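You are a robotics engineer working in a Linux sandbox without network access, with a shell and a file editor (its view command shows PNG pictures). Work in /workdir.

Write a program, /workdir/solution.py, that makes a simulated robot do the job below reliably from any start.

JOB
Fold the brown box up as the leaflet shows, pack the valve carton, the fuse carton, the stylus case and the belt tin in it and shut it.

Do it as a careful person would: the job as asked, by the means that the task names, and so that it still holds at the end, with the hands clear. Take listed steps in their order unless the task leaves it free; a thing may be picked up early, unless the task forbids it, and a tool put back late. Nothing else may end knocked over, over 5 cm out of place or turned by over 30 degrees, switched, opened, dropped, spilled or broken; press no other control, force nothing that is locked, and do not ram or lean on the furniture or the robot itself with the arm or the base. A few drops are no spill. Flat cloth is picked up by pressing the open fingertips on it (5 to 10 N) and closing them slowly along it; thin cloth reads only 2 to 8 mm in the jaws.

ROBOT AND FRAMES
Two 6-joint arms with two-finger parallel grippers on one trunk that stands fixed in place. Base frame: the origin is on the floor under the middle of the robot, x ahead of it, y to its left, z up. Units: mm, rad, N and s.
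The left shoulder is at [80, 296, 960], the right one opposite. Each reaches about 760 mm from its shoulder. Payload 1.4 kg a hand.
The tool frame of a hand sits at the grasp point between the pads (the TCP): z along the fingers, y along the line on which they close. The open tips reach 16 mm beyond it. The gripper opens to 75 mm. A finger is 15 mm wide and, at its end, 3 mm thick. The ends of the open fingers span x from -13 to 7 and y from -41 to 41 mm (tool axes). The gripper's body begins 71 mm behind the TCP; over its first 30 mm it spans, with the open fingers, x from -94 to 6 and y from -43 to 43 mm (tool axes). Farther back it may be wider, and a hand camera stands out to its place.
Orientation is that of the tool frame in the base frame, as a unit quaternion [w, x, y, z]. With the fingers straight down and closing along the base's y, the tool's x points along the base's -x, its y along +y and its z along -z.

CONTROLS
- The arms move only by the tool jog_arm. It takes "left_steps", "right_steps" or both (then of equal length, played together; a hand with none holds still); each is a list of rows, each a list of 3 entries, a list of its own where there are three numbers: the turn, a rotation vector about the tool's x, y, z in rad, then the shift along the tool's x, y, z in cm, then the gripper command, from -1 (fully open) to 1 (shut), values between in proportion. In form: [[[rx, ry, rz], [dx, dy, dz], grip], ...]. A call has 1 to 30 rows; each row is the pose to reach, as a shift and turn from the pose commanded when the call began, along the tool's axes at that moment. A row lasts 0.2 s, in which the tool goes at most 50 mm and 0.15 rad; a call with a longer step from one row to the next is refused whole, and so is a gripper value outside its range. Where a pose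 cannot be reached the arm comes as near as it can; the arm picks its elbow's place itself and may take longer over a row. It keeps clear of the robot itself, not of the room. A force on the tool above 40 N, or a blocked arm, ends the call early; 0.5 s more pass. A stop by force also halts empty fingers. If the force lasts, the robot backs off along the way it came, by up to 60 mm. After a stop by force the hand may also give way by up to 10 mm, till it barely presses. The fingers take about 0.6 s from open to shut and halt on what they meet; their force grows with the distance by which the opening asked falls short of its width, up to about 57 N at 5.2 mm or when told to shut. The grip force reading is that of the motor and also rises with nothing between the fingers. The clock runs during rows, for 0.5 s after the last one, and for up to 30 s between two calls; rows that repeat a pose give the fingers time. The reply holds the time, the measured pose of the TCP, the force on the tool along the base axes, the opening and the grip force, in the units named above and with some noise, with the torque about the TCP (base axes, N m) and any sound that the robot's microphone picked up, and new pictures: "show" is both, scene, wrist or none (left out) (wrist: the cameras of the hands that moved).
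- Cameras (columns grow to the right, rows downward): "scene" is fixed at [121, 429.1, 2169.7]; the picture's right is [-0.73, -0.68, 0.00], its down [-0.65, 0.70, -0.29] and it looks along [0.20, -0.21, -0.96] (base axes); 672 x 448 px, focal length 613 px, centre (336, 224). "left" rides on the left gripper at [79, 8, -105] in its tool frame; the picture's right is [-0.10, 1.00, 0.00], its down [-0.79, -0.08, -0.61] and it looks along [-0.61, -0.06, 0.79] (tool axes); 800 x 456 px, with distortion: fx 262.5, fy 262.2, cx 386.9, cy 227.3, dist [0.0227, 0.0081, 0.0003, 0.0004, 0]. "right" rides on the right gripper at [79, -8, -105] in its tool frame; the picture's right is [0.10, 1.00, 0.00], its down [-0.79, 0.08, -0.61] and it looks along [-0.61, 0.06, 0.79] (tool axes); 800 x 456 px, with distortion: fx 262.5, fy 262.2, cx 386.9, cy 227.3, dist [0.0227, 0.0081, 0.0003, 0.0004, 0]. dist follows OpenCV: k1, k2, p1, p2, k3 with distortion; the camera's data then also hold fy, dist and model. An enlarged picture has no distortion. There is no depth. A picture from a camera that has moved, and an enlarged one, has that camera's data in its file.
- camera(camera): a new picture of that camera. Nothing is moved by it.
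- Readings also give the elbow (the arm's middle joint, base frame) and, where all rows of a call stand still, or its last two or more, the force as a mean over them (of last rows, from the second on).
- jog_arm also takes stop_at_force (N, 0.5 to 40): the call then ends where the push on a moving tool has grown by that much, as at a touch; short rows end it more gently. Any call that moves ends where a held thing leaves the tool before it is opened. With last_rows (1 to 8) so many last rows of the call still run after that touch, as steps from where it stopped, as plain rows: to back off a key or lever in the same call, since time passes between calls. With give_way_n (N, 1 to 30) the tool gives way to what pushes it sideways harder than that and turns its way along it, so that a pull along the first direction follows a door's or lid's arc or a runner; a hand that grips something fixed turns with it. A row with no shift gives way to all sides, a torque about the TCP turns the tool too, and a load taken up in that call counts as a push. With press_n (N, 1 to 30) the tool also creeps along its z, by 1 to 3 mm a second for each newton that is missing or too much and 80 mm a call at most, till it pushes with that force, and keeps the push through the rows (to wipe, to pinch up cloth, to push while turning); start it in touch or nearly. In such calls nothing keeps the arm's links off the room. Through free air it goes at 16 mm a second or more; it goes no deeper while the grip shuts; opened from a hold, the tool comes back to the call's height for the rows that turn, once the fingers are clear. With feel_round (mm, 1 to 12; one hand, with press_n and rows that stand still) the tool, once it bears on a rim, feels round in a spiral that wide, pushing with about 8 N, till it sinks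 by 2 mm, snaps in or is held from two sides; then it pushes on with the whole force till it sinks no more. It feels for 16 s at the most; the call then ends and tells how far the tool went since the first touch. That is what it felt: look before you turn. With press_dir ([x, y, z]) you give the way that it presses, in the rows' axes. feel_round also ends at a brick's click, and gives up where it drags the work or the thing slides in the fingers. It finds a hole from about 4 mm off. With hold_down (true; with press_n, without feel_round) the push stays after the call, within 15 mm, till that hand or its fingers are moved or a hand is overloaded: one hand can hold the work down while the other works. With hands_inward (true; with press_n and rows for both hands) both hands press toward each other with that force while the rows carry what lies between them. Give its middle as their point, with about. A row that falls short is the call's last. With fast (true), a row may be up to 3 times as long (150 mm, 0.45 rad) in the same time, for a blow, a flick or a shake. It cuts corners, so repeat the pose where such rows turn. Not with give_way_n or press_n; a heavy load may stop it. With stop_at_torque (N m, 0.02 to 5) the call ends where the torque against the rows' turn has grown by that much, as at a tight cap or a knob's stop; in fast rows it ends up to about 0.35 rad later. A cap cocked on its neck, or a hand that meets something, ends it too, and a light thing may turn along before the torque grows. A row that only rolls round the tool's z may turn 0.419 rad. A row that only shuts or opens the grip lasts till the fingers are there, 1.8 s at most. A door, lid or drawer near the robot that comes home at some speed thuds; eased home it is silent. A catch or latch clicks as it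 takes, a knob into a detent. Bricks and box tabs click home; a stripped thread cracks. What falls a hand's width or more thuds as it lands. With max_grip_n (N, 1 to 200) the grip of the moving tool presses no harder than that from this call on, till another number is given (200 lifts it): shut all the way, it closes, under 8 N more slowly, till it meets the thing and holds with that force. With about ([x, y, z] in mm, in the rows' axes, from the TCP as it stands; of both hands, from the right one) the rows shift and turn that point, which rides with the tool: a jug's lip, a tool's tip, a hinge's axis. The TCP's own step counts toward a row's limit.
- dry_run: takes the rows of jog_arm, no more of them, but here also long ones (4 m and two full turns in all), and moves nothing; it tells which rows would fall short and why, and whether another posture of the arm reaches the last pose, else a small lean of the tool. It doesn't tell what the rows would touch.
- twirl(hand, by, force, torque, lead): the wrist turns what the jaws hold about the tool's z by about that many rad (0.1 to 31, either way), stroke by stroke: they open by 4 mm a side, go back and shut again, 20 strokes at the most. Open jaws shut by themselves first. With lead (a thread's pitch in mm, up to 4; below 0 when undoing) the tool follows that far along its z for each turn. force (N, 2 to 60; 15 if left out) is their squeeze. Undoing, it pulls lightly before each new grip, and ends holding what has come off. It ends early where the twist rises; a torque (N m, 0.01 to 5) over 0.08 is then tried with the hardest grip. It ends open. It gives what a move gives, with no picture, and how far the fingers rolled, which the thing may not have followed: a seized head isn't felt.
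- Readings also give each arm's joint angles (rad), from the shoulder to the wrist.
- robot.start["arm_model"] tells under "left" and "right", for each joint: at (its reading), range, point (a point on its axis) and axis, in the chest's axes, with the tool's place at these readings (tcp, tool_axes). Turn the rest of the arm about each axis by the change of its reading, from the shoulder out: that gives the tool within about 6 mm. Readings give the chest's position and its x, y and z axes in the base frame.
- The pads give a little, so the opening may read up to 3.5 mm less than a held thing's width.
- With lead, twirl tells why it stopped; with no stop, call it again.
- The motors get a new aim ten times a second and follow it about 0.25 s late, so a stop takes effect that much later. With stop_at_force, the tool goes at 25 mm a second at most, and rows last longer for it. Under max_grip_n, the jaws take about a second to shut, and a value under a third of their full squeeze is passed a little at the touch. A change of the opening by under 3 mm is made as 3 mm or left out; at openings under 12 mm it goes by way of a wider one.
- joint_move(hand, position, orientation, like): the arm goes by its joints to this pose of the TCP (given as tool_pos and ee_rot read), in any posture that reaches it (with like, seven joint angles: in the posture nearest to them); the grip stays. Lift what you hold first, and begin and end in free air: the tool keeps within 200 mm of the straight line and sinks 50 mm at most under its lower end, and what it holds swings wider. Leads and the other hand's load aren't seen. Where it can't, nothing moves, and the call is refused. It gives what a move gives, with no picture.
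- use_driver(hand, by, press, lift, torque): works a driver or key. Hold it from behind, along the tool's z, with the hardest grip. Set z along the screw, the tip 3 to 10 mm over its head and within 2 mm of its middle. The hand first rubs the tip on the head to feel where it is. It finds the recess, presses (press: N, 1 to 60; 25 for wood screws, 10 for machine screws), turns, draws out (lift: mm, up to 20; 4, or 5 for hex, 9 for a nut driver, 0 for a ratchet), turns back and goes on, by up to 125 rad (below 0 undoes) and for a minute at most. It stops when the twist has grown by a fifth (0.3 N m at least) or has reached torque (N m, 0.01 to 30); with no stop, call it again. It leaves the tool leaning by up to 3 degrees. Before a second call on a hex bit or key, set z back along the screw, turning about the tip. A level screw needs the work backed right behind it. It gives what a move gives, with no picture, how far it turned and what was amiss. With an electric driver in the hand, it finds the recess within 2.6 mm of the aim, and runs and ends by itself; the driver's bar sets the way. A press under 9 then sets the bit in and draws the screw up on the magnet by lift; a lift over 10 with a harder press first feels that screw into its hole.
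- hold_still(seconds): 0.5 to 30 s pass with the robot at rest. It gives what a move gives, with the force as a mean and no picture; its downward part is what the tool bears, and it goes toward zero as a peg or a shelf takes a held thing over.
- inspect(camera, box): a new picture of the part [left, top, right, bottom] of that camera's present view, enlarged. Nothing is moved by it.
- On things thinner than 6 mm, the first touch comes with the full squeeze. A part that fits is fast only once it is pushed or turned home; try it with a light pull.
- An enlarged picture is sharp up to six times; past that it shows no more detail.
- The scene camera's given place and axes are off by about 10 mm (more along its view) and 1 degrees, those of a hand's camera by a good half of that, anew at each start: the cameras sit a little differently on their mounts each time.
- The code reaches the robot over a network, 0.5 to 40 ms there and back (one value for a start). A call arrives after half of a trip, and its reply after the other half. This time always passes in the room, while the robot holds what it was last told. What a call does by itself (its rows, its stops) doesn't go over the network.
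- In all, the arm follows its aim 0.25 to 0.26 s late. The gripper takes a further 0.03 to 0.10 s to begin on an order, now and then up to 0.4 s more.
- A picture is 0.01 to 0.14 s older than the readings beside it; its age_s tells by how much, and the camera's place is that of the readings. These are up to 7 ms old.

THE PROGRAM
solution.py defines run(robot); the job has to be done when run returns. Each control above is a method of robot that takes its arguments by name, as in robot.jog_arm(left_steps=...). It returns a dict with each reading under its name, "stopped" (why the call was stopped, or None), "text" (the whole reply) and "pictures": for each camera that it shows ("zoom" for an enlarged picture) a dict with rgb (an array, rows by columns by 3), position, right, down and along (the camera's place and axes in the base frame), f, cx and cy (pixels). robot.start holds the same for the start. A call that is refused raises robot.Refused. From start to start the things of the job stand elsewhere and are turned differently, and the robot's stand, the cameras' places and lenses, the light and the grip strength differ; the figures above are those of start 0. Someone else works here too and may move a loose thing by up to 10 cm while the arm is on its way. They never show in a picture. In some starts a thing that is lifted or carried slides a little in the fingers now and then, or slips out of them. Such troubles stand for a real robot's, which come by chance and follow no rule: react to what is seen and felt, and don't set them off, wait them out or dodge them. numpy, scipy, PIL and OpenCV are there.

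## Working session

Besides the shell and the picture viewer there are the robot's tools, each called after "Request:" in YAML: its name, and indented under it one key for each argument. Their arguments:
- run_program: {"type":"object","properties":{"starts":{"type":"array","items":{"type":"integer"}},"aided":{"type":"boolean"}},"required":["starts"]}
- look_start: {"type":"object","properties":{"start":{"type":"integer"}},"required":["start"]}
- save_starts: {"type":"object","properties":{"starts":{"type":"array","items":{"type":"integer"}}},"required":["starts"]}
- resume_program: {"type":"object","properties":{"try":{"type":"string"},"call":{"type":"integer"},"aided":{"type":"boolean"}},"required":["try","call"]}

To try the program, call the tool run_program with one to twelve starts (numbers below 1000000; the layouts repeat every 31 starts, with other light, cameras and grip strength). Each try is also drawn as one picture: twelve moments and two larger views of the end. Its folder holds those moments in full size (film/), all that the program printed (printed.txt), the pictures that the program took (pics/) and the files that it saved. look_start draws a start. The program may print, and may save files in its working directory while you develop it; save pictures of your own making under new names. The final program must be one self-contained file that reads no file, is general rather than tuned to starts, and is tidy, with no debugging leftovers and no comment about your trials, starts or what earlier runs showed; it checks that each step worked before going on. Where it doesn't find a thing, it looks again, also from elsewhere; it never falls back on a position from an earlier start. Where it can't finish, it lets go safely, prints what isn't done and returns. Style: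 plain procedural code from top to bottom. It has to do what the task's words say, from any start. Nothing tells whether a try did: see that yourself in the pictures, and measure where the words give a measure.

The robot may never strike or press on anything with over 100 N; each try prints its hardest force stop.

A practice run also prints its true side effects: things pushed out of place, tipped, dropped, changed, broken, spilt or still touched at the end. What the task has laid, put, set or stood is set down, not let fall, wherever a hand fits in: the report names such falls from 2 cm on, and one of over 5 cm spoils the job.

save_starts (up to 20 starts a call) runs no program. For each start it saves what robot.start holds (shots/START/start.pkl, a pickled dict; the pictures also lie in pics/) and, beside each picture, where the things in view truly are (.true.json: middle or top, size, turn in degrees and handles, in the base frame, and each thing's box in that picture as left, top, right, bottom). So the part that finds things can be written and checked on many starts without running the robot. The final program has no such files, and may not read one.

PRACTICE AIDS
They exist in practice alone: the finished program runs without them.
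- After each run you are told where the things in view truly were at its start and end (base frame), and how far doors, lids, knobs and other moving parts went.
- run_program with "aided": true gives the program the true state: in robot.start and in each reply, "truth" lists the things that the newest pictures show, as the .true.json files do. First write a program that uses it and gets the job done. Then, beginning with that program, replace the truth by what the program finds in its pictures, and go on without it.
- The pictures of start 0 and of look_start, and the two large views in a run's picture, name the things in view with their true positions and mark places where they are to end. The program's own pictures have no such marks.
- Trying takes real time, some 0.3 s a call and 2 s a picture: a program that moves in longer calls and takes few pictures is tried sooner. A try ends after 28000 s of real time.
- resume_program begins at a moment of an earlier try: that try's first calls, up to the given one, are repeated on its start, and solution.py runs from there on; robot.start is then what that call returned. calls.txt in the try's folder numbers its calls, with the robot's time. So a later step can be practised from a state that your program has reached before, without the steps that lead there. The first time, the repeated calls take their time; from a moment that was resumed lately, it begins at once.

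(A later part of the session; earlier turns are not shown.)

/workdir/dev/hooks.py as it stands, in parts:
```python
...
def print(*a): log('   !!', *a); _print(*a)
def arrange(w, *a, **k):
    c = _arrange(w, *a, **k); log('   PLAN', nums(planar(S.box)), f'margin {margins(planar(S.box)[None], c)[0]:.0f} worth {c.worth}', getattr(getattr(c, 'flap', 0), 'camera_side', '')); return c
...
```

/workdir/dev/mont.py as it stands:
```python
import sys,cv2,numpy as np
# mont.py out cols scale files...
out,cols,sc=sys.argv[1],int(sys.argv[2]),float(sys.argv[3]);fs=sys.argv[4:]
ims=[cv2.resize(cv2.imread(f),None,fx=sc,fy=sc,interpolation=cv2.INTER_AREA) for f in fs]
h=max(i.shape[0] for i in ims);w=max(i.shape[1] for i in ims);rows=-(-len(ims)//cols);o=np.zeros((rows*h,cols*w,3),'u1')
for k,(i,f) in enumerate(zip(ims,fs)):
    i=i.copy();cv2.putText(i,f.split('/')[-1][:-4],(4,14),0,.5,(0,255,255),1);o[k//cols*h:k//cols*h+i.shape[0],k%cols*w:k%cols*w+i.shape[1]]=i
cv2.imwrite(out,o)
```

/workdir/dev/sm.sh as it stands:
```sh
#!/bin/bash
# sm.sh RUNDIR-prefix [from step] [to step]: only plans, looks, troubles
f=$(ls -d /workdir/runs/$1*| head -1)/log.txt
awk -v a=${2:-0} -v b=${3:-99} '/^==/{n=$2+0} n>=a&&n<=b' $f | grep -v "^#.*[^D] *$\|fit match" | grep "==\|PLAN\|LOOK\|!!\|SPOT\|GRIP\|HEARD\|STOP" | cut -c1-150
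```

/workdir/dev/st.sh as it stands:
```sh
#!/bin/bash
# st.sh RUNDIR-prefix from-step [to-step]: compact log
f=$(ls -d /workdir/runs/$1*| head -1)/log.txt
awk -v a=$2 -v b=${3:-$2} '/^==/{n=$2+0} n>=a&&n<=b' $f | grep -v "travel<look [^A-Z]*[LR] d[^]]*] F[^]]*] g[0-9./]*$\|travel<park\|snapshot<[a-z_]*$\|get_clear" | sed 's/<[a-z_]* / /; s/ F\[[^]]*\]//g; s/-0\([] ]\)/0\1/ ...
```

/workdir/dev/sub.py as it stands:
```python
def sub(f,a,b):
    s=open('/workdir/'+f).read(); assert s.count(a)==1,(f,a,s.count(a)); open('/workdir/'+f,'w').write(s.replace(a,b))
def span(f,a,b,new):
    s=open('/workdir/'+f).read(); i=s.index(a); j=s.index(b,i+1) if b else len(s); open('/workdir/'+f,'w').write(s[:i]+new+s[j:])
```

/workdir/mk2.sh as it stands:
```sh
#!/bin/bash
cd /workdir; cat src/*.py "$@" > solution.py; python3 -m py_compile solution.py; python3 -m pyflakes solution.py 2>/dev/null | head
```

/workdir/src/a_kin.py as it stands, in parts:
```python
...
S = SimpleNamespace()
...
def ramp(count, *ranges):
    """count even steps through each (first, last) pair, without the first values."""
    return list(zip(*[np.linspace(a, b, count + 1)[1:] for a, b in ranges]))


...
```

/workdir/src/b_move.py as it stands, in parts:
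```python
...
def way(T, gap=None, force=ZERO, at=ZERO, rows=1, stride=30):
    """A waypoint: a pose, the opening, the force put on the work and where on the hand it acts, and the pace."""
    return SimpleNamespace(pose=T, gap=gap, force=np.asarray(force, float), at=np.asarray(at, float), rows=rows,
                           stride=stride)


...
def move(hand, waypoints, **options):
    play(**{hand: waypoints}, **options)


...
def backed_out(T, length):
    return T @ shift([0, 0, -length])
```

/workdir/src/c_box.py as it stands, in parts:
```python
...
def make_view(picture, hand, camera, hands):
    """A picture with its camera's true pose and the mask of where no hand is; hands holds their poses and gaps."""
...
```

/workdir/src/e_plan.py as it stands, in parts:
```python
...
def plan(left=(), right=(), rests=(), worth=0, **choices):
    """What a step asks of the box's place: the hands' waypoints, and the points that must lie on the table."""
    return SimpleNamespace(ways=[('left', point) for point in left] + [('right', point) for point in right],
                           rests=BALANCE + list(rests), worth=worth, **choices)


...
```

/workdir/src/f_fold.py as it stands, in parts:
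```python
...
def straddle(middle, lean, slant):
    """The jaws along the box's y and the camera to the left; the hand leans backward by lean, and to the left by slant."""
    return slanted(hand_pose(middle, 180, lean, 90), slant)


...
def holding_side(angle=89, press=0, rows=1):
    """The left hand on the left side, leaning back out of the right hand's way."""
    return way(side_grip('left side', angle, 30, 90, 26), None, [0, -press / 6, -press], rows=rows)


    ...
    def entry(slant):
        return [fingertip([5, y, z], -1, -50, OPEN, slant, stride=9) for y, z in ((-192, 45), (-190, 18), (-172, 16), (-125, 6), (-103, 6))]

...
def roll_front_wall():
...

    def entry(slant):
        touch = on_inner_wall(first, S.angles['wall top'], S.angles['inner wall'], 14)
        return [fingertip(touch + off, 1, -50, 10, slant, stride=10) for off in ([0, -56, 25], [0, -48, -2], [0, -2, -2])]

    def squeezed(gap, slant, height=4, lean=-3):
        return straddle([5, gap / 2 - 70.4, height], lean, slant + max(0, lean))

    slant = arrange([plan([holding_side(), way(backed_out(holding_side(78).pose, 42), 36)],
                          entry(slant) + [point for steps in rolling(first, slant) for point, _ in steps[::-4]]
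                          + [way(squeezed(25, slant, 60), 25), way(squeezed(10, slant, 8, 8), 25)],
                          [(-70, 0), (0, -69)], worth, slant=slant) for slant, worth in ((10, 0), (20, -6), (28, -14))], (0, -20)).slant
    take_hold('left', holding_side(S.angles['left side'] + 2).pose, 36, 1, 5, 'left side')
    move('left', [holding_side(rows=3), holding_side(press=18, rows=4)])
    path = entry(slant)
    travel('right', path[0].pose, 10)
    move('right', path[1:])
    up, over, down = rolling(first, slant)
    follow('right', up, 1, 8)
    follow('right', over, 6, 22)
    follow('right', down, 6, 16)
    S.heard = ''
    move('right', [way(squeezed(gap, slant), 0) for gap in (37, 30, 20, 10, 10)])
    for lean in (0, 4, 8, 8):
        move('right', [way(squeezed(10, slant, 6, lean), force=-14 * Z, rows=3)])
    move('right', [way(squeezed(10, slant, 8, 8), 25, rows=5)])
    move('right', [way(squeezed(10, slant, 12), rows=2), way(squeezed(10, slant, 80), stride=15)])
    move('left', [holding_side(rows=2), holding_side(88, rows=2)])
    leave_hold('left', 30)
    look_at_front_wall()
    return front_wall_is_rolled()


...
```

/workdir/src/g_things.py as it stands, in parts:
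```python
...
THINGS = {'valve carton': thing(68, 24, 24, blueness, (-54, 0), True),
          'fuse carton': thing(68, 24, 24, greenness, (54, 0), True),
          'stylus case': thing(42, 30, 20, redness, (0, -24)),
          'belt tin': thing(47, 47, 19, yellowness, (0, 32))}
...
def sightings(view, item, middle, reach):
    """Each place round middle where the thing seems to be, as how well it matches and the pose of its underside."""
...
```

Request:
resume_program:
  try: "081_start23"
  call: 173
  aided: true

```text
start 23: the program ran to its end; ended at 536 s after 57 calls; force stops 0; side effects: none; picture: runs/085_start23/film.png
truly, at the start (base frame, mm): brown box middle [438.0, 115.0, 741.0], turned 24.0 degrees; valve carton middle [326.0, -165.0, 762.0], turned -92.0 degrees; brown box inside top [438.0, 116.0, 743.0], turned 24.0 degrees; fuse carton middle [392.0, -200.0, 762.0], turned -107.0 degrees; stylus case middle [466.0, -175.0, 760.0], turned -86.0 degrees; belt tin middle [536.0, -215.0, 759.0], turned -98.0 degrees; brown box left back ear middle [291.0, 151.0, 741.0], turned to 0.0 degrees (shut 90.0, open 0.0); brown box left side middle [328.0, 66.0, 741.0], turned to 0.0 degrees (shut 90.0, open 0.0); brown box back wall middle [401.0, 200.0, 741.0], turned to -0.0 degrees (shut 90.0, open 0.0); brown box left lid wing middle [264.0, 240.0, 741.0], turned to 0.0 degrees (shut 90.0, open 0.0); brown box left front ear middle [366.0, -21.0, 741.0], turned to -0.0 degrees (shut 90.0, open 0.0); brown box lid middle [366.0, 281.0, 741.0], turned to 0.0 degrees (shut 90.0, open 0.0); brown box front wall middle [476.0, 29.0, 741.0], turned to -0.0 degrees (shut 90.0, open 0.0); brown box wall top middle [486.0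, 4.0, 741.0], turned to -0.0 degrees (shut 90.0, open 0.0); brown box right back ear middle [512.0, 248.0, 741.0], turned to 0.0 degrees (shut 90.0, open 0.0); brown box inner wall middle [497.0, -21.0, 741.0], turned to -0.0 degrees (shut 90.0, open 0.0)
truly, at the end (base frame, mm): brown box middle [389.0, 151.0, 741.0], turned -11.0 degrees; valve carton middle [326.0, -165.0, 762.0], turned -92.0 degrees; brown box inside top [389.0, 152.0, 743.0], turned -11.0 degrees; fuse carton middle [392.0, -200.0, 762.0], turned -107.0 degrees; stylus case middle [466.0, -175.0, 760.0], turned -86.0 degrees; belt tin middle [536.0, -215.0, 759.0], turned -98.0 degrees; brown box wall top middle [376.0, 86.0, 790.0], turned to 77.2 degrees (shut 90.0, open 0.0); brown box inner wall middle [377.0, 90.0, 767.0], turned to 101.7 degrees (shut 90.0, open 0.0); brown box front wall middle [376.0, 83.0, 766.0], turned to 89.6 degrees (shut 90.0, open 0.0); brown box left front ear middle [310.0, 99.0, 766.0], turned to 89.6 degrees (shut 90.0, open 0.0); brown box left side middle [294.0, 169.0, 766.0], turned to 88.6 degrees (shut 90.0, open 0.0); brown box left back ear middle [333.0, 234.0, 766.0], turned to 78.4 degrees (shut 90.0, open 0.0); brown box right side middle [484.0, 132.0, 766.0], turned to 88.6 degrees (shut 90.0, open 0.0); brown box right back ear middle [472.0, 207.0, 766.0], turned to 77.4 degrees (shut 90.0, open 0.0); brown box back wall middle [407.0, 242.0, 742.0], turned to 0.1 degrees (shut 90.0, open 0.0); brown box lid middle [423.0, 329.0, 742.0], turned to -0.1 degrees (shut 90.0, open 0.0)
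truly, parts that move: brown box left back ear turns from 90 (shut) to 0 (open) degrees: 0 at the start, -1.7 to 140.3 on the way, 78.4 at the end; brown box left side turns from 90 (shut) to 0 (open) degrees: 0 at the start, 0 to 135.8 on the way, 88.6 at the end; brown box back wall turns from 90 (shut) to 0 (open) degrees: -0 at the start, -1 to 1.9 on the way, 0.1 at the end; brown box left lid wing turns from 90 (shut) to 0 (open) degrees: 0 at the start, 0 to 1.1 on the way, 1.1 at the end; brown box left front ear turns from 90 (shut) to 0 (open) degrees: -0 at the start, -1.7 to 138.7 on the way, 89.6 at the end; brown box lid turns from 90 (shut) to 0 (open) degrees: 0 at the start, -0.2 to 0 on the way, -0.1 at the end; brown box front wall turns from 90 (shut) to 0 (open) degrees: -0 at the start, -3.6 to 91.3 on the way, 89.6 at the end; brown box wall top turns from 90 (shut) to 0 (open) degrees: -0 at the start, -0.1 to 95.7 on the way, 77.2 at the end
While trying to roll the front wall over the ears: a move ended early: row 1 (row 1: the arm would meet the other arm; short by 10.0 mm and 0.017 rad)
While getting clear: a move ended early: row 1 (row 1: the arm would meet the other arm; short by 19.0 mm and 0.0 rad)
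While getting clear: a move ended early: row 1 (row 1: the arm can't take that pose from this posture; short by 0.0 mm and 0.07 rad)
enough tries
 real 393s cpu 5s
```

```bash
cd /workdir; for r in $(ls runs | tail -2); do echo $r; dev/st.sh $r 5 6 | grep -v "follow\|travel" | cut -c1-120; done
```

```text
084_start9
== 5 roll the front wall over the ears
#192 take_hold L d[-1 2 -2] g32 
#193 set_jaws L d[-1 2 -2] g2.0/51
#194 slide_to L d[0 0 -1] g2.0/51 brown[401 166 742 -9 0]
#195 set_jaws L d[0 1 -1] g30 
#196 leave_hold L d[0 0 0] g30 
   fit match 0.76 support 109 doubt 0.4 {}
   LOOK [405 162 -9] err [4 -6 0]
   PLAN [405 162 -9] margin 26 worth -6 
#200 take_hold L d[-3 0 -2] g36 
#201 set_jaws L d[-1 0 -2] g2.0/51 LS80
#202 roll_front_wall L d[-3 -1 -3] g2.0/50 brown[401 164 741 -9 0] LS89 LF85 FW36
#204 roll_front_wall R d[1 0 0] g10 
#231 roll_front_wall R d[0 0 3] g9.0/50 IW108 WT72
#232 roll_front_wall R d[-4 -1 -3] g8.4/51 IW105 WT75
#233 roll_front_wall R d[-3 -1 -4] g8.6/51
#234 roll_front_wall R d[-3 -1 -3] g9.6/51 IW102 WT78
#235 roll_front_wall R d[-3 -1 -3] g9.6/51
#236 roll_front_wall R d[-1 -5 0] g24 IW100
#237 roll_front_wall R d[0 0 0] g24 
#238 roll_front_wall L d[-1 0 -1] g2.0/51 BW-0
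#239 set_jaws L d[0 1 -1] g30 
#240 leave_hold L d[2 -1 1] g30 
   fit match 0.75 support 59 doubt 0.5 {}
   fit match 0.28 support 43 doubt 0.6 {'FW': (49, 2.3)}
   fit match 0.47 support 71 doubt 0.5 {'FW': (50, 9.5)}
   LOOK [404 160 -9] err [3 -8 -1]
== 6 lock the tabs
   PLAN [404 160 -9] margin 26 worth 0 
#246 press_wall_top R d[0 1 0] g0.0/38 brown[402 168 741 -8 0] WT81 HEARD click, click
#247 press_wall_top R d[-4 -1 -1] g0.0/38
   !! 5:53 6:4 real 639s cpu 9s
085_start23
== 5 roll the front wall over the ears
#175 take_hold L d[-3 1 -1] g32 
#176 set_jaws L d[-2 0 -1] g2.2/54 brown[393 199 742 -4 0]
#177 slide_to L d[-1 0 -1] g2.2/54 brown[395 153 742 -10 0]
#178 set_jaws L d[1 -1 0] g30 
#179 leave_hold L d[1 1 0] g30 
   fit match 0.86 support 121 doubt 0.4 {}
   LOOK [392 147 -10] err [-3 -8 0] RS78/75
   PLAN [392 147 -10] margin 26 worth 0 
#183 take_hold L d[-3 1 0] g36 
#184 set_jaws L d[-2 1 -1] g2.2/54 LS79
#185 roll_front_wall L d[-2 -1 -3] g2.2/54 brown[395 150 741 -11 0] LS88 LF84
#187 roll_front_wall R d[-1 0 0] g9 
#213 roll_front_wall R d[1 -1 1] g8.6/54 IW109 WT71
#214 roll_front_wall R d[-2 -2 -6] g8.4/54 IW106 WT74
#215 roll_front_wall R d[-4 -2 -7] g8.6/54 FW90
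#216 roll_front_wall R d[-4 -1 -6] g9.5/54
#217 roll_front_wall R d[-4 -1 -6] g9.5/54
#218 roll_front_wall R d[-4 -1 -8] g9.8/35
   !! While trying to roll the front wall over the ears: a move ended early: row 1 (row 1: the arm would meet the other 
   !! While getting clear: a move ended early: row 1 (row 1: the arm would meet the other arm; short by 19.0 mm and 0.0 
   !! While getting clear: a move ended early: row 1 (row 1: the arm can't take that pose from this posture; short by 0.
#225 anchor<park
   fit match 0.90 support 80 doubt 0.6 {}
   fit match 0.48 support 68 doubt 0.5 {'FW': (51, 2.6)}
   fit match 0.55 support 77 doubt 0.6 {'FW': (50, 9.8)}
   LOOK [384 145 -11] err [-5 -7 0] LS92/88 IW97/103 WT80/76
   !! enough tries
   !!  real 393s cpu 5s
```

```bash
cd /workdir && cat > /tmp/e1.py <<'EOF'
exec(open('/workdir/dev/sub.py').read())
span('src/f_fold.py', "    move('right', [way(squeezed(gap, slant), 0) for gap in (37, 30, 20, 10, 10)])", "    move('left', [holding_side(rows=2), holding_side(88, rows=2)])",
"""    move('right', [way(squeezed(gap, height, lean, slant), 0) for gap, height, lean in [(37, 4, -4)] + ramp(3, (37, 10), (4, 15), (-4, 0)) + [(10, 15, 0)]])
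    move('right', [way(squeezed(10, 12, 0, slant), force=-16 * Z, rows=4)])
    move('right', [way(squeezed(10, 10, 2, slant), force=-18 * Z, rows=4)])
    move('right', [way(squeezed(10, 8, 1, slant), 25, rows=6)])
    move('right', [way(squeezed(10, 12, -3, slant), rows=2), way(squeezed(10, 80, -3, slant), stride=15)])
""")
span('src/f_fold.py', "    def squeezed(gap, slant, height=4, lean=-3):", "    slant = arrange([plan([holding_side(), way(backed_out(holding_side(78).pose, 42), 36)],\n                          entry(slant) + [point",
"""    def squeezed(gap, height, lean, slant):
        return straddle([5, gap / 2 - 70.4, height], lean, slant)

""")
sub('src/f_fold.py', "[way(squeezed(25, slant, 60), 25), way(squeezed(10, slant, 8, 8), 25)],", "[way(squeezed(10, 60, -3, slant), 25), way(squeezed(10, 10, 2, slant), 25)],")
EOF
python3 /tmp/e1.py && python3 dev/mkres.py 081_start9,081_start23,081_start14 5 5 1
```

```text
resume 081_start9 call 190
resume 081_start23 call 173
resume 081_start14 call 196
```

Request:
resume_program:
  try: "081_start23"
  call: 173
  aided: true

```text
start 23: the program ran to its end; ended at 528 s after 51 calls; force stops 0; side effects: none; picture: runs/086_start23/film.png
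truly, at the start (base frame, mm): brown box middle [438.0, 115.0, 741.0], turned 24.0 degrees; valve carton middle [326.0, -165.0, 762.0], turned -92.0 degrees; brown box inside top [438.0, 116.0, 743.0], turned 24.0 degrees; fuse carton middle [392.0, -200.0, 762.0], turned -107.0 degrees; stylus case middle [466.0, -175.0, 760.0], turned -86.0 degrees; belt tin middle [536.0, -215.0, 759.0], turned -98.0 degrees; brown box left back ear middle [291.0, 151.0, 741.0], turned to 0.0 degrees (shut 90.0, open 0.0); brown box left side middle [328.0, 66.0, 741.0], turned to 0.0 degrees (shut 90.0, open 0.0); brown box back wall middle [401.0, 200.0, 741.0], turned to -0.0 degrees (shut 90.0, open 0.0); brown box left lid wing middle [264.0, 240.0, 741.0], turned to 0.0 degrees (shut 90.0, open 0.0); brown box left front ear middle [366.0, -21.0, 741.0], turned to -0.0 degrees (shut 90.0, open 0.0); brown box lid middle [366.0, 281.0, 741.0], turned to 0.0 degrees (shut 90.0, open 0.0); brown box front wall middle [476.0, 29.0, 741.0], turned to -0.0 degrees (shut 90.0, open 0.0); brown box wall top middle [486.0, 4.0, 741.0], turned to -0.0 degrees (shut 90.0, open 0.0); brown box right back ear middle [512.0, 248.0, 741.0], turned to 0.0 degrees (shut 90.0, open 0.0); brown box inner wall middle [497.0, -21.0, 741.0], turned to -0.0 degrees (shut 90.0, open 0.0)
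truly, at the end (base frame, mm): brown box middle [391.0, 152.0, 741.0], turned -11.0 degrees; valve carton middle [326.0, -165.0, 762.0], turned -92.0 degrees; brown box inside top [392.0, 153.0, 743.0], turned -11.0 degrees; fuse carton middle [392.0, -200.0, 762.0], turned -107.0 degrees; stylus case middle [466.0, -175.0, 760.0], turned -86.0 degrees; belt tin middle [536.0, -215.0, 759.0], turned -98.0 degrees; brown box left lid wing middle [318.0, 353.0, 742.0], turned to 1.1 degrees (shut 90.0, open 0.0); brown box left back ear middle [335.0, 235.0, 766.0], turned to 78.5 degrees (shut 90.0, open 0.0); brown box lid middle [425.0, 330.0, 742.0], turned to -0.1 degrees (shut 90.0, open 0.0); brown box left side middle [296.0, 170.0, 766.0], turned to 88.6 degrees (shut 90.0, open 0.0); brown box lid flap middle [441.0, 412.0, 741.0], turned to -0.0 degrees (shut 90.0, open 0.0); brown box back wall middle [409.0, 243.0, 742.0], turned to 0.0 degrees (shut 90.0, open 0.0); order board middle [439.0, -191.0, 745.0], turned -98.0 degrees; brown box right back ear middle [474.0, 209.0, 766.0], turned to 77.4 degrees (shut 90.0, open 0.0); brown box left front ear middle [312.0, 100.0, 766.0], turned to 89.6 degrees (shut 90.0, open 0.0); brown box wall top middle [379.0, 87.0, 790.0], turned to 77.0 degrees (shut 90.0, open 0.0)
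truly, parts that move: brown box left back ear turns from 90 (shut) to 0 (open) degrees: 0 at the start, 0 to 78.5 on the way, 78.5 at the end; brown box left side turns from 90 (shut) to 0 (open) degrees: 0 at the start, 0 to 90.3 on the way, 88.6 at the end; brown box back wall turns from 90 (shut) to 0 (open) degrees: -0 at the start, -0.1 to 0.4 on the way, 0 at the end; brown box left lid wing turns from 90 (shut) to 0 (open) degrees: 0 at the start, 0 to 1.1 on the way, 1.1 at the end; brown box left front ear turns from 90 (shut) to 0 (open) degrees: -0 at the start, -0 to 108.9 on the way, 89.6 at the end; brown box lid turns from 90 (shut) to 0 (open) degrees: 0 at the start, -0.1 to 0.1 on the way, -0.1 at the end; brown box front wall turns from 90 (shut) to 0 (open) degrees: -0 at the start, -0 to 91.4 on the way, 89.6 at the end; brown box wall top turns from 90 (shut) to 0 (open) degrees: -0 at the start, -0 to 96.3 on the way, 77 at the end
5:50 real 67s cpu 4s
```

```bash
cd /workdir; for r in $(ls runs | tail -1); do echo $r; dev/st.sh $r 5 6 | grep -v "follow\|travel" | cut -c1-120 | tail -14; done
```

```text
086_start23
#187 roll_front_wall R d[-1 0 0] g9 
#213 roll_front_wall R d[-1 0 -8] g8.4/53 brown[395 152 744 -10 2] IW109 WT71 RS88
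#214 roll_front_wall R d[-1 -1 -12] g8.4/53 brown[395 152 741 -10 0]
#215 roll_front_wall R d[-3 -2 -11] g8.6/54
#216 roll_front_wall R d[0 -5 -2] g24 IW103 WT76
#217 roll_front_wall R d[1 0 -1] g24 
#218 roll_front_wall L d[-3 -1 0] g2.2/54 brown[391 152 743 -11 1]
#219 set_jaws L d[-1 -1 0] g30 brown[391 152 741 -11 0]
#220 leave_hold L d[0 0 1] g30 
   fit match 0.88 support 81 doubt 0.6 {}
   fit match 0.50 support 72 doubt 0.6 {'FW': (50, 3.0)}
   fit match 0.53 support 76 doubt 0.5 {'FW': (50, 9.7)}
   LOOK [386 146 -11] err [-5 -8 0] IW97/103 WT80/76
   !! 5:50 real 67s cpu 4s
```

```bash
cd /workdir && cat > /tmp/e1.py <<'EOF'
exec(open('/workdir/dev/sub.py').read())
span('src/f_fold.py', "    move('right', [way(squeezed(gap, height, lean, slant), 0) for", "    move('left', [holding_side(rows=2), holding_side(88, rows=2)])",
"""    move('right', [way(squeezed(gap, height, lean, slant), gap) for gap, height, lean in ramp(5, (37, 22), (4, 18), (-5, 0))])
    move('right', [way(squeezed(10, 17, 0, slant), 0, rows=2), way(squeezed(10, 17, 1, slant), rows=3)])
    move('right', [way(squeezed(10, 15, 2, slant), force=-15 * Z, rows=4)])
    move('right', [way(squeezed(10, 15, 2, slant), 20, force=-15 * Z, rows=6)])
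    move('right', [way(squeezed(10, 10, -3, slant), 25, rows=4), way(squeezed(10, 80, -3, slant), stride=15)])
""")
EOF
python3 /tmp/e1.py && python3 dev/mkres.py 081_start9,081_start23,081_start14 5 5 1
```

```text
resume 081_start9 call 190
resume 081_start23 call 173
resume 081_start14 call 196
```

Request:
resume_program:
  try: "081_start23"
  call: 173
  aided: true

```text
start 23: the program ran to its end; ended at 529 s after 51 calls; force stops 0; side effects: none; picture: runs/087_start23/film.png
truly, at the start (base frame, mm): brown box middle [438.0, 115.0, 741.0], turned 24.0 degrees; valve carton middle [326.0, -165.0, 762.0], turned -92.0 degrees; brown box inside top [438.0, 116.0, 743.0], turned 24.0 degrees; fuse carton middle [392.0, -200.0, 762.0], turned -107.0 degrees; stylus case middle [466.0, -175.0, 760.0], turned -86.0 degrees; belt tin middle [536.0, -215.0, 759.0], turned -98.0 degrees; brown box left back ear middle [291.0, 151.0, 741.0], turned to 0.0 degrees (shut 90.0, open 0.0); brown box left side middle [328.0, 66.0, 741.0], turned to 0.0 degrees (shut 90.0, open 0.0); brown box back wall middle [401.0, 200.0, 741.0], turned to -0.0 degrees (shut 90.0, open 0.0); brown box left lid wing middle [264.0, 240.0, 741.0], turned to 0.0 degrees (shut 90.0, open 0.0); brown box left front ear middle [366.0, -21.0, 741.0], turned to -0.0 degrees (shut 90.0, open 0.0); brown box lid middle [366.0, 281.0, 741.0], turned to 0.0 degrees (shut 90.0, open 0.0); brown box front wall middle [476.0, 29.0, 741.0], turned to -0.0 degrees (shut 90.0, open 0.0); brown box wall top middle [486.0, 4.0, 741.0], turned to -0.0 degrees (shut 90.0, open 0.0); brown box right back ear middle [512.0, 248.0, 741.0], turned to 0.0 degrees (shut 90.0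, open 0.0); brown box inner wall middle [497.0, -21.0, 741.0], turned to -0.0 degrees (shut 90.0, open 0.0)
truly, at the end (base frame, mm): brown box middle [392.0, 151.0, 742.0], turned -11.0 degrees; valve carton middle [326.0, -165.0, 762.0], turned -92.0 degrees; brown box inside top [392.0, 152.0, 743.0], turned -11.0 degrees; fuse carton middle [392.0, -200.0, 762.0], turned -107.0 degrees; stylus case middle [466.0, -175.0, 760.0], turned -86.0 degrees; belt tin middle [536.0, -215.0, 759.0], turned -98.0 degrees; brown box left lid wing middle [319.0, 352.0, 742.0], turned to 1.3 degrees (shut 90.0, open 0.0); brown box left back ear middle [336.0, 234.0, 766.0], turned to 78.4 degrees (shut 90.0, open 0.0); brown box lid middle [426.0, 329.0, 742.0], turned to 0.0 degrees (shut 90.0, open 0.0); brown box left side middle [297.0, 169.0, 766.0], turned to 88.5 degrees (shut 90.0, open 0.0); brown box lid flap middle [442.0, 411.0, 741.0], turned to -0.0 degrees (shut 90.0, open 0.0); brown box back wall middle [410.0, 242.0, 742.0], turned to -0.0 degrees (shut 90.0, open 0.0); order board middle [439.0, -191.0, 745.0], turned -98.0 degrees; brown box right back ear middle [475.0, 208.0, 766.0], turned to 77.3 degrees (shut 90.0, open 0.0); brown box left front ear middle [313.0, 99.0, 766.0], turned to 89.6 degrees (shut 90.0, open 0.0); brown box wall top middle [380.0, 86.0, 790.0], turned to 75.9 degrees (shut 90.0, open 0.0)
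truly, parts that move: brown box left back ear turns from 90 (shut) to 0 (open) degrees: 0 at the start, 0 to 78.5 on the way, 78.4 at the end; brown box left side turns from 90 (shut) to 0 (open) degrees: 0 at the start, 0 to 91.6 on the way, 88.5 at the end; brown box back wall turns from 90 (shut) to 0 (open) degrees: -0 at the start, -0 to 1 on the way, -0 at the end; brown box left lid wing turns from 90 (shut) to 0 (open) degrees: 0 at the start, 0 to 1.3 on the way, 1.3 at the end; brown box left front ear turns from 90 (shut) to 0 (open) degrees: -0 at the start, -0 to 108.7 on the way, 89.6 at the end; brown box lid turns from 90 (shut) to 0 (open) degrees: 0 at the start, 0 to 0 on the way, 0 at the end; brown box front wall turns from 90 (shut) to 0 (open) degrees: -0 at the start, -0 to 91.3 on the way, 89.6 at the end; brown box wall top turns from 90 (shut) to 0 (open) degrees: -0 at the start, -0 to 96.3 on the way, 75.9 at the end
5:50 real 67s cpu 4s
```

```bash
cd /workdir; for r in $(ls runs | tail -1); do echo $r; dev/st.sh $r 5 6 | grep -v "follow\|travel" | cut -c1-120 | tail -16; done
```

```text
087_start23
#184 set_jaws L d[-1 0 -1] g2.2/54 LS79
#185 roll_front_wall L d[-2 -1 -2] g2.2/54 brown[395 150 741 -11 0] LS88 LF84
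#187 roll_front_wall R d[-1 -1 0] g9 
#213 roll_front_wall R d[-2 1 -8] g25.1/24 brown[395 151 747 -10 4] IW64 FW89 LS92 RF90
#214 roll_front_wall R d[-2 -1 -7] g8.6/35 FW90 IW109 WT71 RS88
#215 roll_front_wall R d[-3 -1 -13] g8.8/35 brown[395 151 742 -11 1] LS89
#216 roll_front_wall R d[-3 -7 -14] g20 
#217 roll_front_wall R d[1 0 -1] g26 WT75 IW104
#218 roll_front_wall L d[-3 -2 -1] g2.2/54 brown[392 151 743 -11 1]
#219 set_jaws L d[-3 -1 -1] g30 
#220 leave_hold L d[0 0 2] g30 
   fit match 0.91 support 84 doubt 0.6 {}
   fit match 0.47 support 67 doubt 0.6 {'FW': (52, 2.7)}
   fit match 0.52 support 74 doubt 0.6 {'FW': (50, 9.7)}
   LOOK [387 145 -11] err [-5 -8 0] IW97/104 WT80/75
   !! 5:50 real 67s cpu 4s
```

```bash
cd /workdir && cat > /tmp/e1.py <<'EOF'
exec(open('/workdir/dev/sub.py').read())
span('src/f_fold.py', "    move('right', [way(squeezed(gap, height, lean, slant), gap) for", "    move('left', [holding_side(rows=2), holding_side(88, rows=2)])",
"""    move('right', [way(squeezed(gap, 4, -3, slant), 0) for gap in (37, 30, 20, 10, 10)]
         + [way(squeezed(10, 5, 2.5, slant), force=-4 * Z, rows=4), way(squeezed(10, 5, 2.5, slant), force=-4 * Z, rows=2)])
    move('right', [way(squeezed(10, 5, 2, slant), gap, rows=rows) for gap, rows in ((13, 7), (25, 2))])
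    move('right', [way(squeezed(10, 8, -3, slant), rows=3), way(squeezed(10, 80, -3, slant), stride=15)])
""")
sub('src/f_fold.py', "way(squeezed(10, 10, 2, slant), 25)],", "way(squeezed(10, 5, 2.5, slant), 25)],")
EOF
python3 /tmp/e1.py && python3 dev/mkres.py 081_start9,081_start23,081_start14 5 5 1
```

```text
resume 081_start9 call 190
resume 081_start23 call 173
resume 081_start14 call 196
```

Request:
resume_program:
  try: "081_start23"
  call: 173
  aided: true

```text
start 23: the program ran to its end; ended at 528 s after 49 calls; force stops 0; side effects: none; picture: runs/088_start23/film.png
truly, at the start (base frame, mm): brown box middle [438.0, 115.0, 741.0], turned 24.0 degrees; valve carton middle [326.0, -165.0, 762.0], turned -92.0 degrees; brown box inside top [438.0, 116.0, 743.0], turned 24.0 degrees; fuse carton middle [392.0, -200.0, 762.0], turned -107.0 degrees; stylus case middle [466.0, -175.0, 760.0], turned -86.0 degrees; belt tin middle [536.0, -215.0, 759.0], turned -98.0 degrees; brown box left back ear middle [291.0, 151.0, 741.0], turned to 0.0 degrees (shut 90.0, open 0.0); brown box left side middle [328.0, 66.0, 741.0], turned to 0.0 degrees (shut 90.0, open 0.0); brown box back wall middle [401.0, 200.0, 741.0], turned to -0.0 degrees (shut 90.0, open 0.0); brown box left lid wing middle [264.0, 240.0, 741.0], turned to 0.0 degrees (shut 90.0, open 0.0); brown box left front ear middle [366.0, -21.0, 741.0], turned to -0.0 degrees (shut 90.0, open 0.0); brown box lid middle [366.0, 281.0, 741.0], turned to 0.0 degrees (shut 90.0, open 0.0); brown box front wall middle [476.0, 29.0, 741.0], turned to -0.0 degrees (shut 90.0, open 0.0); brown box wall top middle [486.0, 4.0, 741.0], turned to -0.0 degrees (shut 90.0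, open 0.0); brown box right back ear middle [512.0, 248.0, 741.0], turned to 0.0 degrees (shut 90.0, open 0.0); brown box inner wall middle [497.0, -21.0, 741.0], turned to -0.0 degrees (shut 90.0, open 0.0)
truly, at the end (base frame, mm): brown box middle [393.0, 150.0, 741.0], turned -11.0 degrees; valve carton middle [326.0, -165.0, 762.0], turned -92.0 degrees; brown box inside top [393.0, 152.0, 743.0], turned -11.0 degrees; fuse carton middle [392.0, -200.0, 762.0], turned -107.0 degrees; stylus case middle [466.0, -175.0, 760.0], turned -86.0 degrees; belt tin middle [536.0, -215.0, 759.0], turned -98.0 degrees; brown box left lid wing middle [320.0, 352.0, 742.0], turned to 1.1 degrees (shut 90.0, open 0.0); brown box left back ear middle [337.0, 234.0, 766.0], turned to 78.5 degrees (shut 90.0, open 0.0); brown box lid middle [427.0, 328.0, 742.0], turned to 0.1 degrees (shut 90.0, open 0.0); brown box left side middle [298.0, 169.0, 766.0], turned to 88.6 degrees (shut 90.0, open 0.0); brown box lid flap middle [443.0, 410.0, 742.0], turned to -0.0 degrees (shut 90.0, open 0.0); brown box back wall middle [411.0, 242.0, 741.0], turned to 0.0 degrees (shut 90.0, open 0.0); order board middle [439.0, -191.0, 745.0], turned -98.0 degrees; brown box right back ear middle [476.0, 207.0, 766.0], turned to 77.4 degrees (shut 90.0, open 0.0); brown box left front ear middle [314.0, 98.0, 766.0], turned to 89.6 degrees (shut 90.0, open 0.0); putty tin middle [520.0, -475.0, 757.0], turned -100.0 degrees
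truly, parts that move: brown box left back ear turns from 90 (shut) to 0 (open) degrees: 0 at the start, 0 to 78.5 on the way, 78.5 at the end; brown box left side turns from 90 (shut) to 0 (open) degrees: 0 at the start, 0 to 89.7 on the way, 88.6 at the end; brown box back wall turns from 90 (shut) to 0 (open) degrees: -0 at the start, -0.5 to 0.2 on the way, 0 at the end; brown box left lid wing turns from 90 (shut) to 0 (open) degrees: 0 at the start, 0 to 1.1 on the way, 1.1 at the end; brown box left front ear turns from 90 (shut) to 0 (open) degrees: -0 at the start, -0 to 108.9 on the way, 89.6 at the end; brown box lid turns from 90 (shut) to 0 (open) degrees: 0 at the start, 0 to 0.1 on the way, 0.1 at the end; brown box front wall turns from 90 (shut) to 0 (open) degrees: -0 at the start, -0 to 91.4 on the way, 89.5 at the end; brown box wall top turns from 90 (shut) to 0 (open) degrees: -0 at the start, -0 to 96.2 on the way, 78.1 at the end
5:48 real 66s cpu 4s
```

```bash
cd /workdir; for r in $(ls runs | tail -1); do echo $r; dev/st.sh $r 5 6 | grep -v "follow\|travel" | cut -c1-120 | tail -12; done
```

```text
088_start23
#187 roll_front_wall R d[-1 0 0] g9 
#213 roll_front_wall R d[0 -1 -2] g8.6/54 IW104 WT76 RF90 RS89
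#214 roll_front_wall R d[1 0 4] g25 IW102
#215 roll_front_wall R d[1 -2 -1] g25 WT78
#216 roll_front_wall L d[-3 -1 -1] g2.2/54
#217 set_jaws L d[-2 -1 0] g30 
#218 leave_hold L d[1 0 1] g30 
   fit match 0.91 support 83 doubt 0.6 {}
   fit match 0.48 support 69 doubt 0.5 {'FW': (52, 2.9)}
   fit match 0.49 support 70 doubt 0.5 {'FW': (50, 9.6)}
   LOOK [388 145 -11] err [-5 -7 0] LS92/88 IW97/102
   !! 5:48 real 66s cpu 4s
```

```bash
cd /workdir && cat dev/t_things.py; cat dev/lib.py; dev/sm.sh 081_start3 11 11 | head -30
```

```text
exec(open('/workdir/dev/lib.py').read())
import time
tiles=[];S.errors={h:np.zeros(15) for h in HANDS};good={k:[] for k in THINGS};bad={k:[] for k in THINGS};tt=[]
for n in map(int,sys.argv[1:] or range(31)):
    s=pickle.load(open(f'/workdir/shots/{n}/start.pkl','rb'));S.reading=s;T=truth_of(n);b=T['brown box'];S.box=on_table(*b['centre'][:2],b['yaw'])
    for hand in ['right']:
        p=s['pictures'][hand];cam=pose(np.array([p['right'],p['down'],p['along']]).T,p['position'])
        view=make_view(p,hand,cam,{h:(read_pose(h),75) for h in HANDS})
        cells=np.dstack([MAP_X,MAP_Y,MAP_X*0+TABLE])[(MAP_X>360)&(MAP_X<570)&(MAP_Y>-200)&(MAP_Y<400)];px=project(view,moved(inverse(cam),cells));c=lookup(view.rgb,px)[lookup(view.room,px)>10]+3
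        if len(c)<200:continue
        br=c[:,0]/c[:,2];S.grey={hand:np.median(c[br<np.percentile(br,15)],0)}
        im=np.ascontiguousarray(p['rgb'][...,::-1]);im=cv2.resize(im,None,fx=2,fy=2);P=[]
        for name,item in THINGS.items():
            t=time.time();F=sightings(view,item,(480,-250),330);tt.append(time.time()-t);c=np.array(T[name]['centre']);hit=0
            ring=c+[45*heading(a) for a in range(0,360,30)];vis=(lookup(view.room,project(view,moved(inverse(cam),ring)))>3).all() and unit(cam[:3,3]-c)[2]>.55
            for sc,Tt in F:
                d=np.linalg.norm(Tt[:2,3]-c[:2]);dy=(planar(Tt)[2]-T[name]['yaw']+90)%180-90 if not item.round else 0
                if d<62 and sc>hit: hit=sc;info=f'{n}:{sc:.2f}/{dy:.0f}'+('m' if Tt[2,3]<745 else '')
                elif sc>.4: bad[name].append(f'{n}:{sc:.2f}@{Tt[0,3]:.0f},{Tt[1,3]:.0f}')
                if sc>.4:
                    o=[(item.length/2*cos(a),item.length/2*sin(a),item.height) for a in range(0,360,15)] if item.round else [(a*item.length/2,b*item.width/2,item.height) for a,b in((1,1),(1,-1),(-1,-1),(-1,1))]
                    q=project(view,moved(inverse(cam)@Tt,o))*2+.5;cv2.polylines(im,[np.rint(q).astype('i4')],True,(255,0,255),1);P.append(q)
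            if vis: good[name].append(info if hit else f'{n}:MISS')
        if len(P)>=3:
            P=np.vstack(P);l,t_=np.maximum(P.min(0).astype(int)-25,0);r,b_=P.max(0).astype(int)+25;c=im[t_:b_,l:r];k=370/max(c.shape[:2]);c=cv2.resize(c,None,fx=k,fy=k,interpolation=cv2.INTER_AREA);o=np.zeros((372,372,3),'u1');o[:c.shape[0],:c.shape[1]]=c;cv2.putText(o,f'{n}{hand[0]}',(5,20),0,.6,(0,255,255),2);tiles.append(o)
for k in THINGS: print(k,' '.join(good[k]),'\n   BAD',' '.join(bad[k]))
print('time',np.mean(tt),max(tt))
tiles=tiles[:12];tiles+=[tiles[0]*0]*(-len(tiles)%4)
cv2.imwrite('/workdir/pics/m.png',np.vstack([np.hstack(tiles[i:i+4]) for i in range(0,len(tiles),4)]))
"""loads src/*.py as a module namespace for offline work"""
import glob,pickle,sys,json,numpy as np
exec(''.join(open(f).read() for f in sorted(glob.glob('/workdir/src/*.py'))),globals())
np.set_printoptions(precision=1,suppress=True,linewidth=200)
def load_survey(d):
    st,shots=pickle.load(open(d+'/survey.pkl','rb'));vars(S).update(st);return shots
def truth_of(n): return {t['name']:t for t in json.load(open(f'/workdir/shots/{n%31}/pics/000_scene.true.json'))['things']}
== 11 pack the valve carton
   LOOK [341 97 4] err [5 -6 0] LF97/90 WT78/82
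   PLAN [341 97 4] margin 21 worth 0 
   SPOT valve carton [0.79] [357 -273 6] err [0 -4 0 -1]
   SPOT fuse carton [0.92, 0.23, 0.24, 0.06, -0.18] [379 -204 172] err [-2 -6 0 0]
   SPOT stylus case [0.0, 0.92] [343 -137 14] err [-2 -8 0 1]
   SPOT belt tin [0.78, -0.13, -0.22, -0.06, -0.13] [371 -62 0] err [-3 -9 0 -1]
   GRIP slant 14 z [24 0 -97] margin 26
   SPOT valve carton [0.0] none 
   SPOT valve carton [0.94] [352 -274 6] err [-5 -5 0 -1]
   GRIP slant 14 z [24 0 -97] margin 26
   SPOT valve carton [0.0] none 
   SPOT valve carton [0.93] [352 -274 6] err [-5 -5 0 -1]
   GRIP slant 14 z [24 0 -97] margin 26
   SPOT valve carton [0.0] none 
   SPOT valve carton [0.95] [352 -274 6] err [-5 -5 0 -1]
   GRIP slant 14 z [24 0 -97] margin 26
   SPOT valve carton [0.0] none 
   SPOT valve carton [0.94] [352 -274 6] err [-5 -5 0 -1]
   GRIP slant 14 z [24 0 -97] margin 26
   SPOT valve carton [0.0] none 
   SPOT valve carton [0.94] [352 -274 6] err [-5 -5 0 -1]
   !! While trying to pack the valve carton: the valve carton was not where it had been seen
   LOOK [339 97 4] err [3 -6 -0] LF97/90 WT78/82
   PLAN [339 97 4] margin 26 worth 0 
   GRIP slant 14 z [24 0 -97] margin 26
   SPOT valve carton [0.0] none 
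   SPOT valve carton [0.94] [352 -273 6] err [-5 -4 0 -1]
   GRIP slant 14 z [24 0 -97] margin 26
   SPOT valve carton [0.0] none 
```

```bash
cd /workdir && cat > dev/t_spots.py <<'EOF'
"""t_spots.py RUN... : replays the saved spot_thing calls; prints those that differ from the truth. SHOW=call draws one."""
exec(open('/workdir/dev/lib.py').read())
import os,zlib
def views_of(run):
    run=sorted(glob.glob(f'/workdir/runs/{run}*'),key=len)[0]
    states,views,spots,pics=pickle.load(open(run+'/states.pkl','rb'))
    def mk(call,cam,hands):
        jpg,hand,focal,centre,dist=pics[call]
        p=dict(rgb=cv2.imdecode(jpg,1)[...,::-1],f=focal[0],fy=focal[1],cx=centre[0]+.5,cy=centre[1]+.5,dist=dist)
        return make_view(p,hand,cam,hands)
    return states,views,spots,mk
if __name__=='__main__':
  for run in sys.argv[1:]:
    states,views,spots,mk=views_of(run);out=[];seen=set()
    for call,name,a,cam,box,grey,hands,truth in spots:
        key=(name,tuple(np.round(cam[:3,3]/15)))
        if key in seen or name not in truth: continue
        seen.add(key);S.box,S.grey=box,grey;view=mk(call,cam,hands)
        F=sightings(view,THINGS[name],*a);c=np.array(truth[name]['centre'])
        good=max([s for s,T in F if np.linalg.norm(T[:2,3]-c[:2])<22],default=-1);bad=max([s for s,T in F if np.linalg.norm(T[:2,3]-c[:2])>=22],default=-1)
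        out.append(f"{call}{name[0]}{'H' if a[1]<200 else ''}:{good:.2f}"+(f'/BAD{bad:.2f}' if bad>.35 else ''))
        if os.environ.get('SHOW')==str(call): cv2.imwrite('/workdir/pics/m.png',view.rgb[...,::-1].astype('u1'))
    print(run,' '.join(out))
EOF
python3 dev/t_spots.py 081_start3 081_start0 081_start26 081_start7 081_start9 081_start21 080_start12
```

```text
081_start3 411v:0.79 411f:0.91 411s:0.90 411b:0.75 413vH:0.00 415v:0.93 417vH:0.00 419v:0.93 442vH:0.00 456v:0.93 475vH:0.00 481v:0.93 512vH:0.00
081_start0 584v:0.82 584f:0.80 584s:-1.00/BAD0.77 584b:0.73 586vH:0.68 596vH:0.81/BAD0.52 598vH:0.75/BAD0.50 620fH:0.67 630fH:0.80/BAD0.59 632fH:0.82 642fH:0.70 644sH:0.80 646sH:-1.00 648s:0.85 650sH:0.72 660sH:0.75 662bH:0.54 672bH:0.81
081_start26 446v:0.88 446f:0.92 446s:0.93 446b:0.58 448vH:0.88 458vH:0.94 460fH:0.85 470fH:0.94 472sH:0.87 482sH:0.89 484bH:0.59 494bH:0.80
081_start7 399v:0.91 399f:0.86 399s:0.91 399b:0.84 401vH:0.87 411vH:0.96 413fH:0.87 423fH:0.76 425sH:0.89 436sH:0.84 438bH:0.80 449bH:0.85/BAD0.35
081_start9 458v:0.91 458f:0.88 458s:0.84 458b:0.89 460vH:0.91 470vH:0.74 473fH:0.88 484fH:0.93 486sH:0.91 497sH:0.69 499bH:0.79 510bH:0.86
081_start21 420v:0.73 420f:0.88 420s:0.90 420b:0.89/BAD0.44 422vH:0.88 432vH:0.93 434fH:0.89 444fH:0.93 446sH:0.82 456sH:0.87 458bH:0.59 469bH:0.89Traceback (most recent call last):
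  File "/workdir/dev/t_spots.py", line 14, in <module>
    states,views,spots,mk=views_of(run);out=[];seen=set()
                          ~~~~~~~~^^^^^
  File "/workdir/dev/t_spots.py", line 6, in views_of
    states,views,spots,pics=pickle.load(open(run+'/states.pkl','rb'))
    ^^^^^^^^^^^^^^^^^^^^^^^
ValueError: not enough values to unpack (expected 4, got 2)
```

```bash
cd /workdir && dev/sm.sh 081_start0 11 14 | cut -c1-120; SHOW=413 python3 dev/t_spots.py 081_start3 >/dev/null; cp pics/m.png pics/m1.png;  SHOW=584 python3 dev/t_spots.py 081_start0 >/dev/null; cp pics/m.png pics/m2.png; SHOW=662 python3 dev/t_spots.py 081_start0 >/dev/null; cp pics/m.png pics/m3.png; SHOW=596 python3 dev/t_spots.py 081_start0 >/dev/null; cp pics/m.png pics/m4.png; python3 dev/mont.py pics/m.png 2 0.9 pics/m1.png pics/m2.png pics/m3.png pics/m4.png
```

```text
== 11 pack the valve carton
   LOOK [432 150 -10] err [1 -1 0] LF97/90
   LOOK [431 149 -10] err [1 -1 1] LF97/90 RW90/94
   PLAN [431 149 -10] margin 7 worth -12 
   SPOT valve carton [0.85] [424 -27 90] err [-7 -7 0 0]
   SPOT fuse carton [0.81, -0.2, -0.11, -0.27, -0.31] [487 -61 78] err [-11 -9 0 3]
   SPOT stylus case [0.77] [554 -34 96] err [-17 -10 0 0]
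   SPOT belt tin [0.71, 0.2, -0.29, 0.34, 0.1] [630 -61 0] err [-12 1 0 -84]
   GRIP slant 38 z [62 0 -79] margin 26
   SPOT valve carton [0.69, 0.6] [430 -32 90] err [-1 -12 0 0]
   SPOT valve carton [0.82, 0.54] [376 175 80] err [-3 -1 -0 1]
   PLAN [428 154 -10] margin 4 worth -12 
   GRIP slant 38 z [62 14 -78] margin 20
   SPOT valve carton [0.75, 0.55] [377 167 80] err [-2 -9 -0 1]
   SPOT valve carton [0.84, 0.51] [376 174 80] err [-3 0 -0 1]
== 12 pack the fuse carton
   LOOK [430 145 -10] err [1 0 1] LF96/90 FW80/90
   PLAN [430 145 -10] margin 7 worth -12 
   GRIP slant 38 z [62 0 -79] margin 26
   SPOT fuse carton [0.68, 0.62] [493 -65 76] err [-5 -13 0 1]
   SPOT fuse carton [0.81, 0.6] [484 148 78] err [-1 -3 -0 0]
   PLAN [428 146 -11] margin 7 worth -12 
   GRIP slant 38 z [62 -14 -78] margin 20
   SPOT fuse carton [0.82, 0.62] [483 144 78] err [-2 -7 -0 0]
   SPOT fuse carton [0.7] [482 133 80] err [-2 -13 -0 0]
== 13 pack the stylus case
   PLAN [431 148 -10] margin 8 worth -12 
   GRIP slant 38 z [62 -14 -78] margin 26
   SPOT stylus case [0.8] [571 -32 102] err [0 -8 0 6]
   GRIP slant 48 z [74 -12 -66] margin 1
   SPOT stylus case [] none 
   SPOT stylus case [0.88, 0.0] [564 -26 96] err [-7 -2 0 0]
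   GRIP slant 38 z [62 -14 -78] margin 26
   SPOT stylus case [0.74] [572 -31 102] err [1 -7 0 6]
   SPOT stylus case [0.78] [424 128 76] err [-2 -0 -0 -1]
== 14 pack the belt tin
   PLAN [428 148 -10] margin 8 worth -12 
   GRIP slant 38 z [53 31 -79] margin 26
   SPOT belt tin [0.54] [637 -60 0] err [-5 2 0 -84]
   SPOT belt tin [0.8] [432 188 0] err [-2 2 0 45]
```

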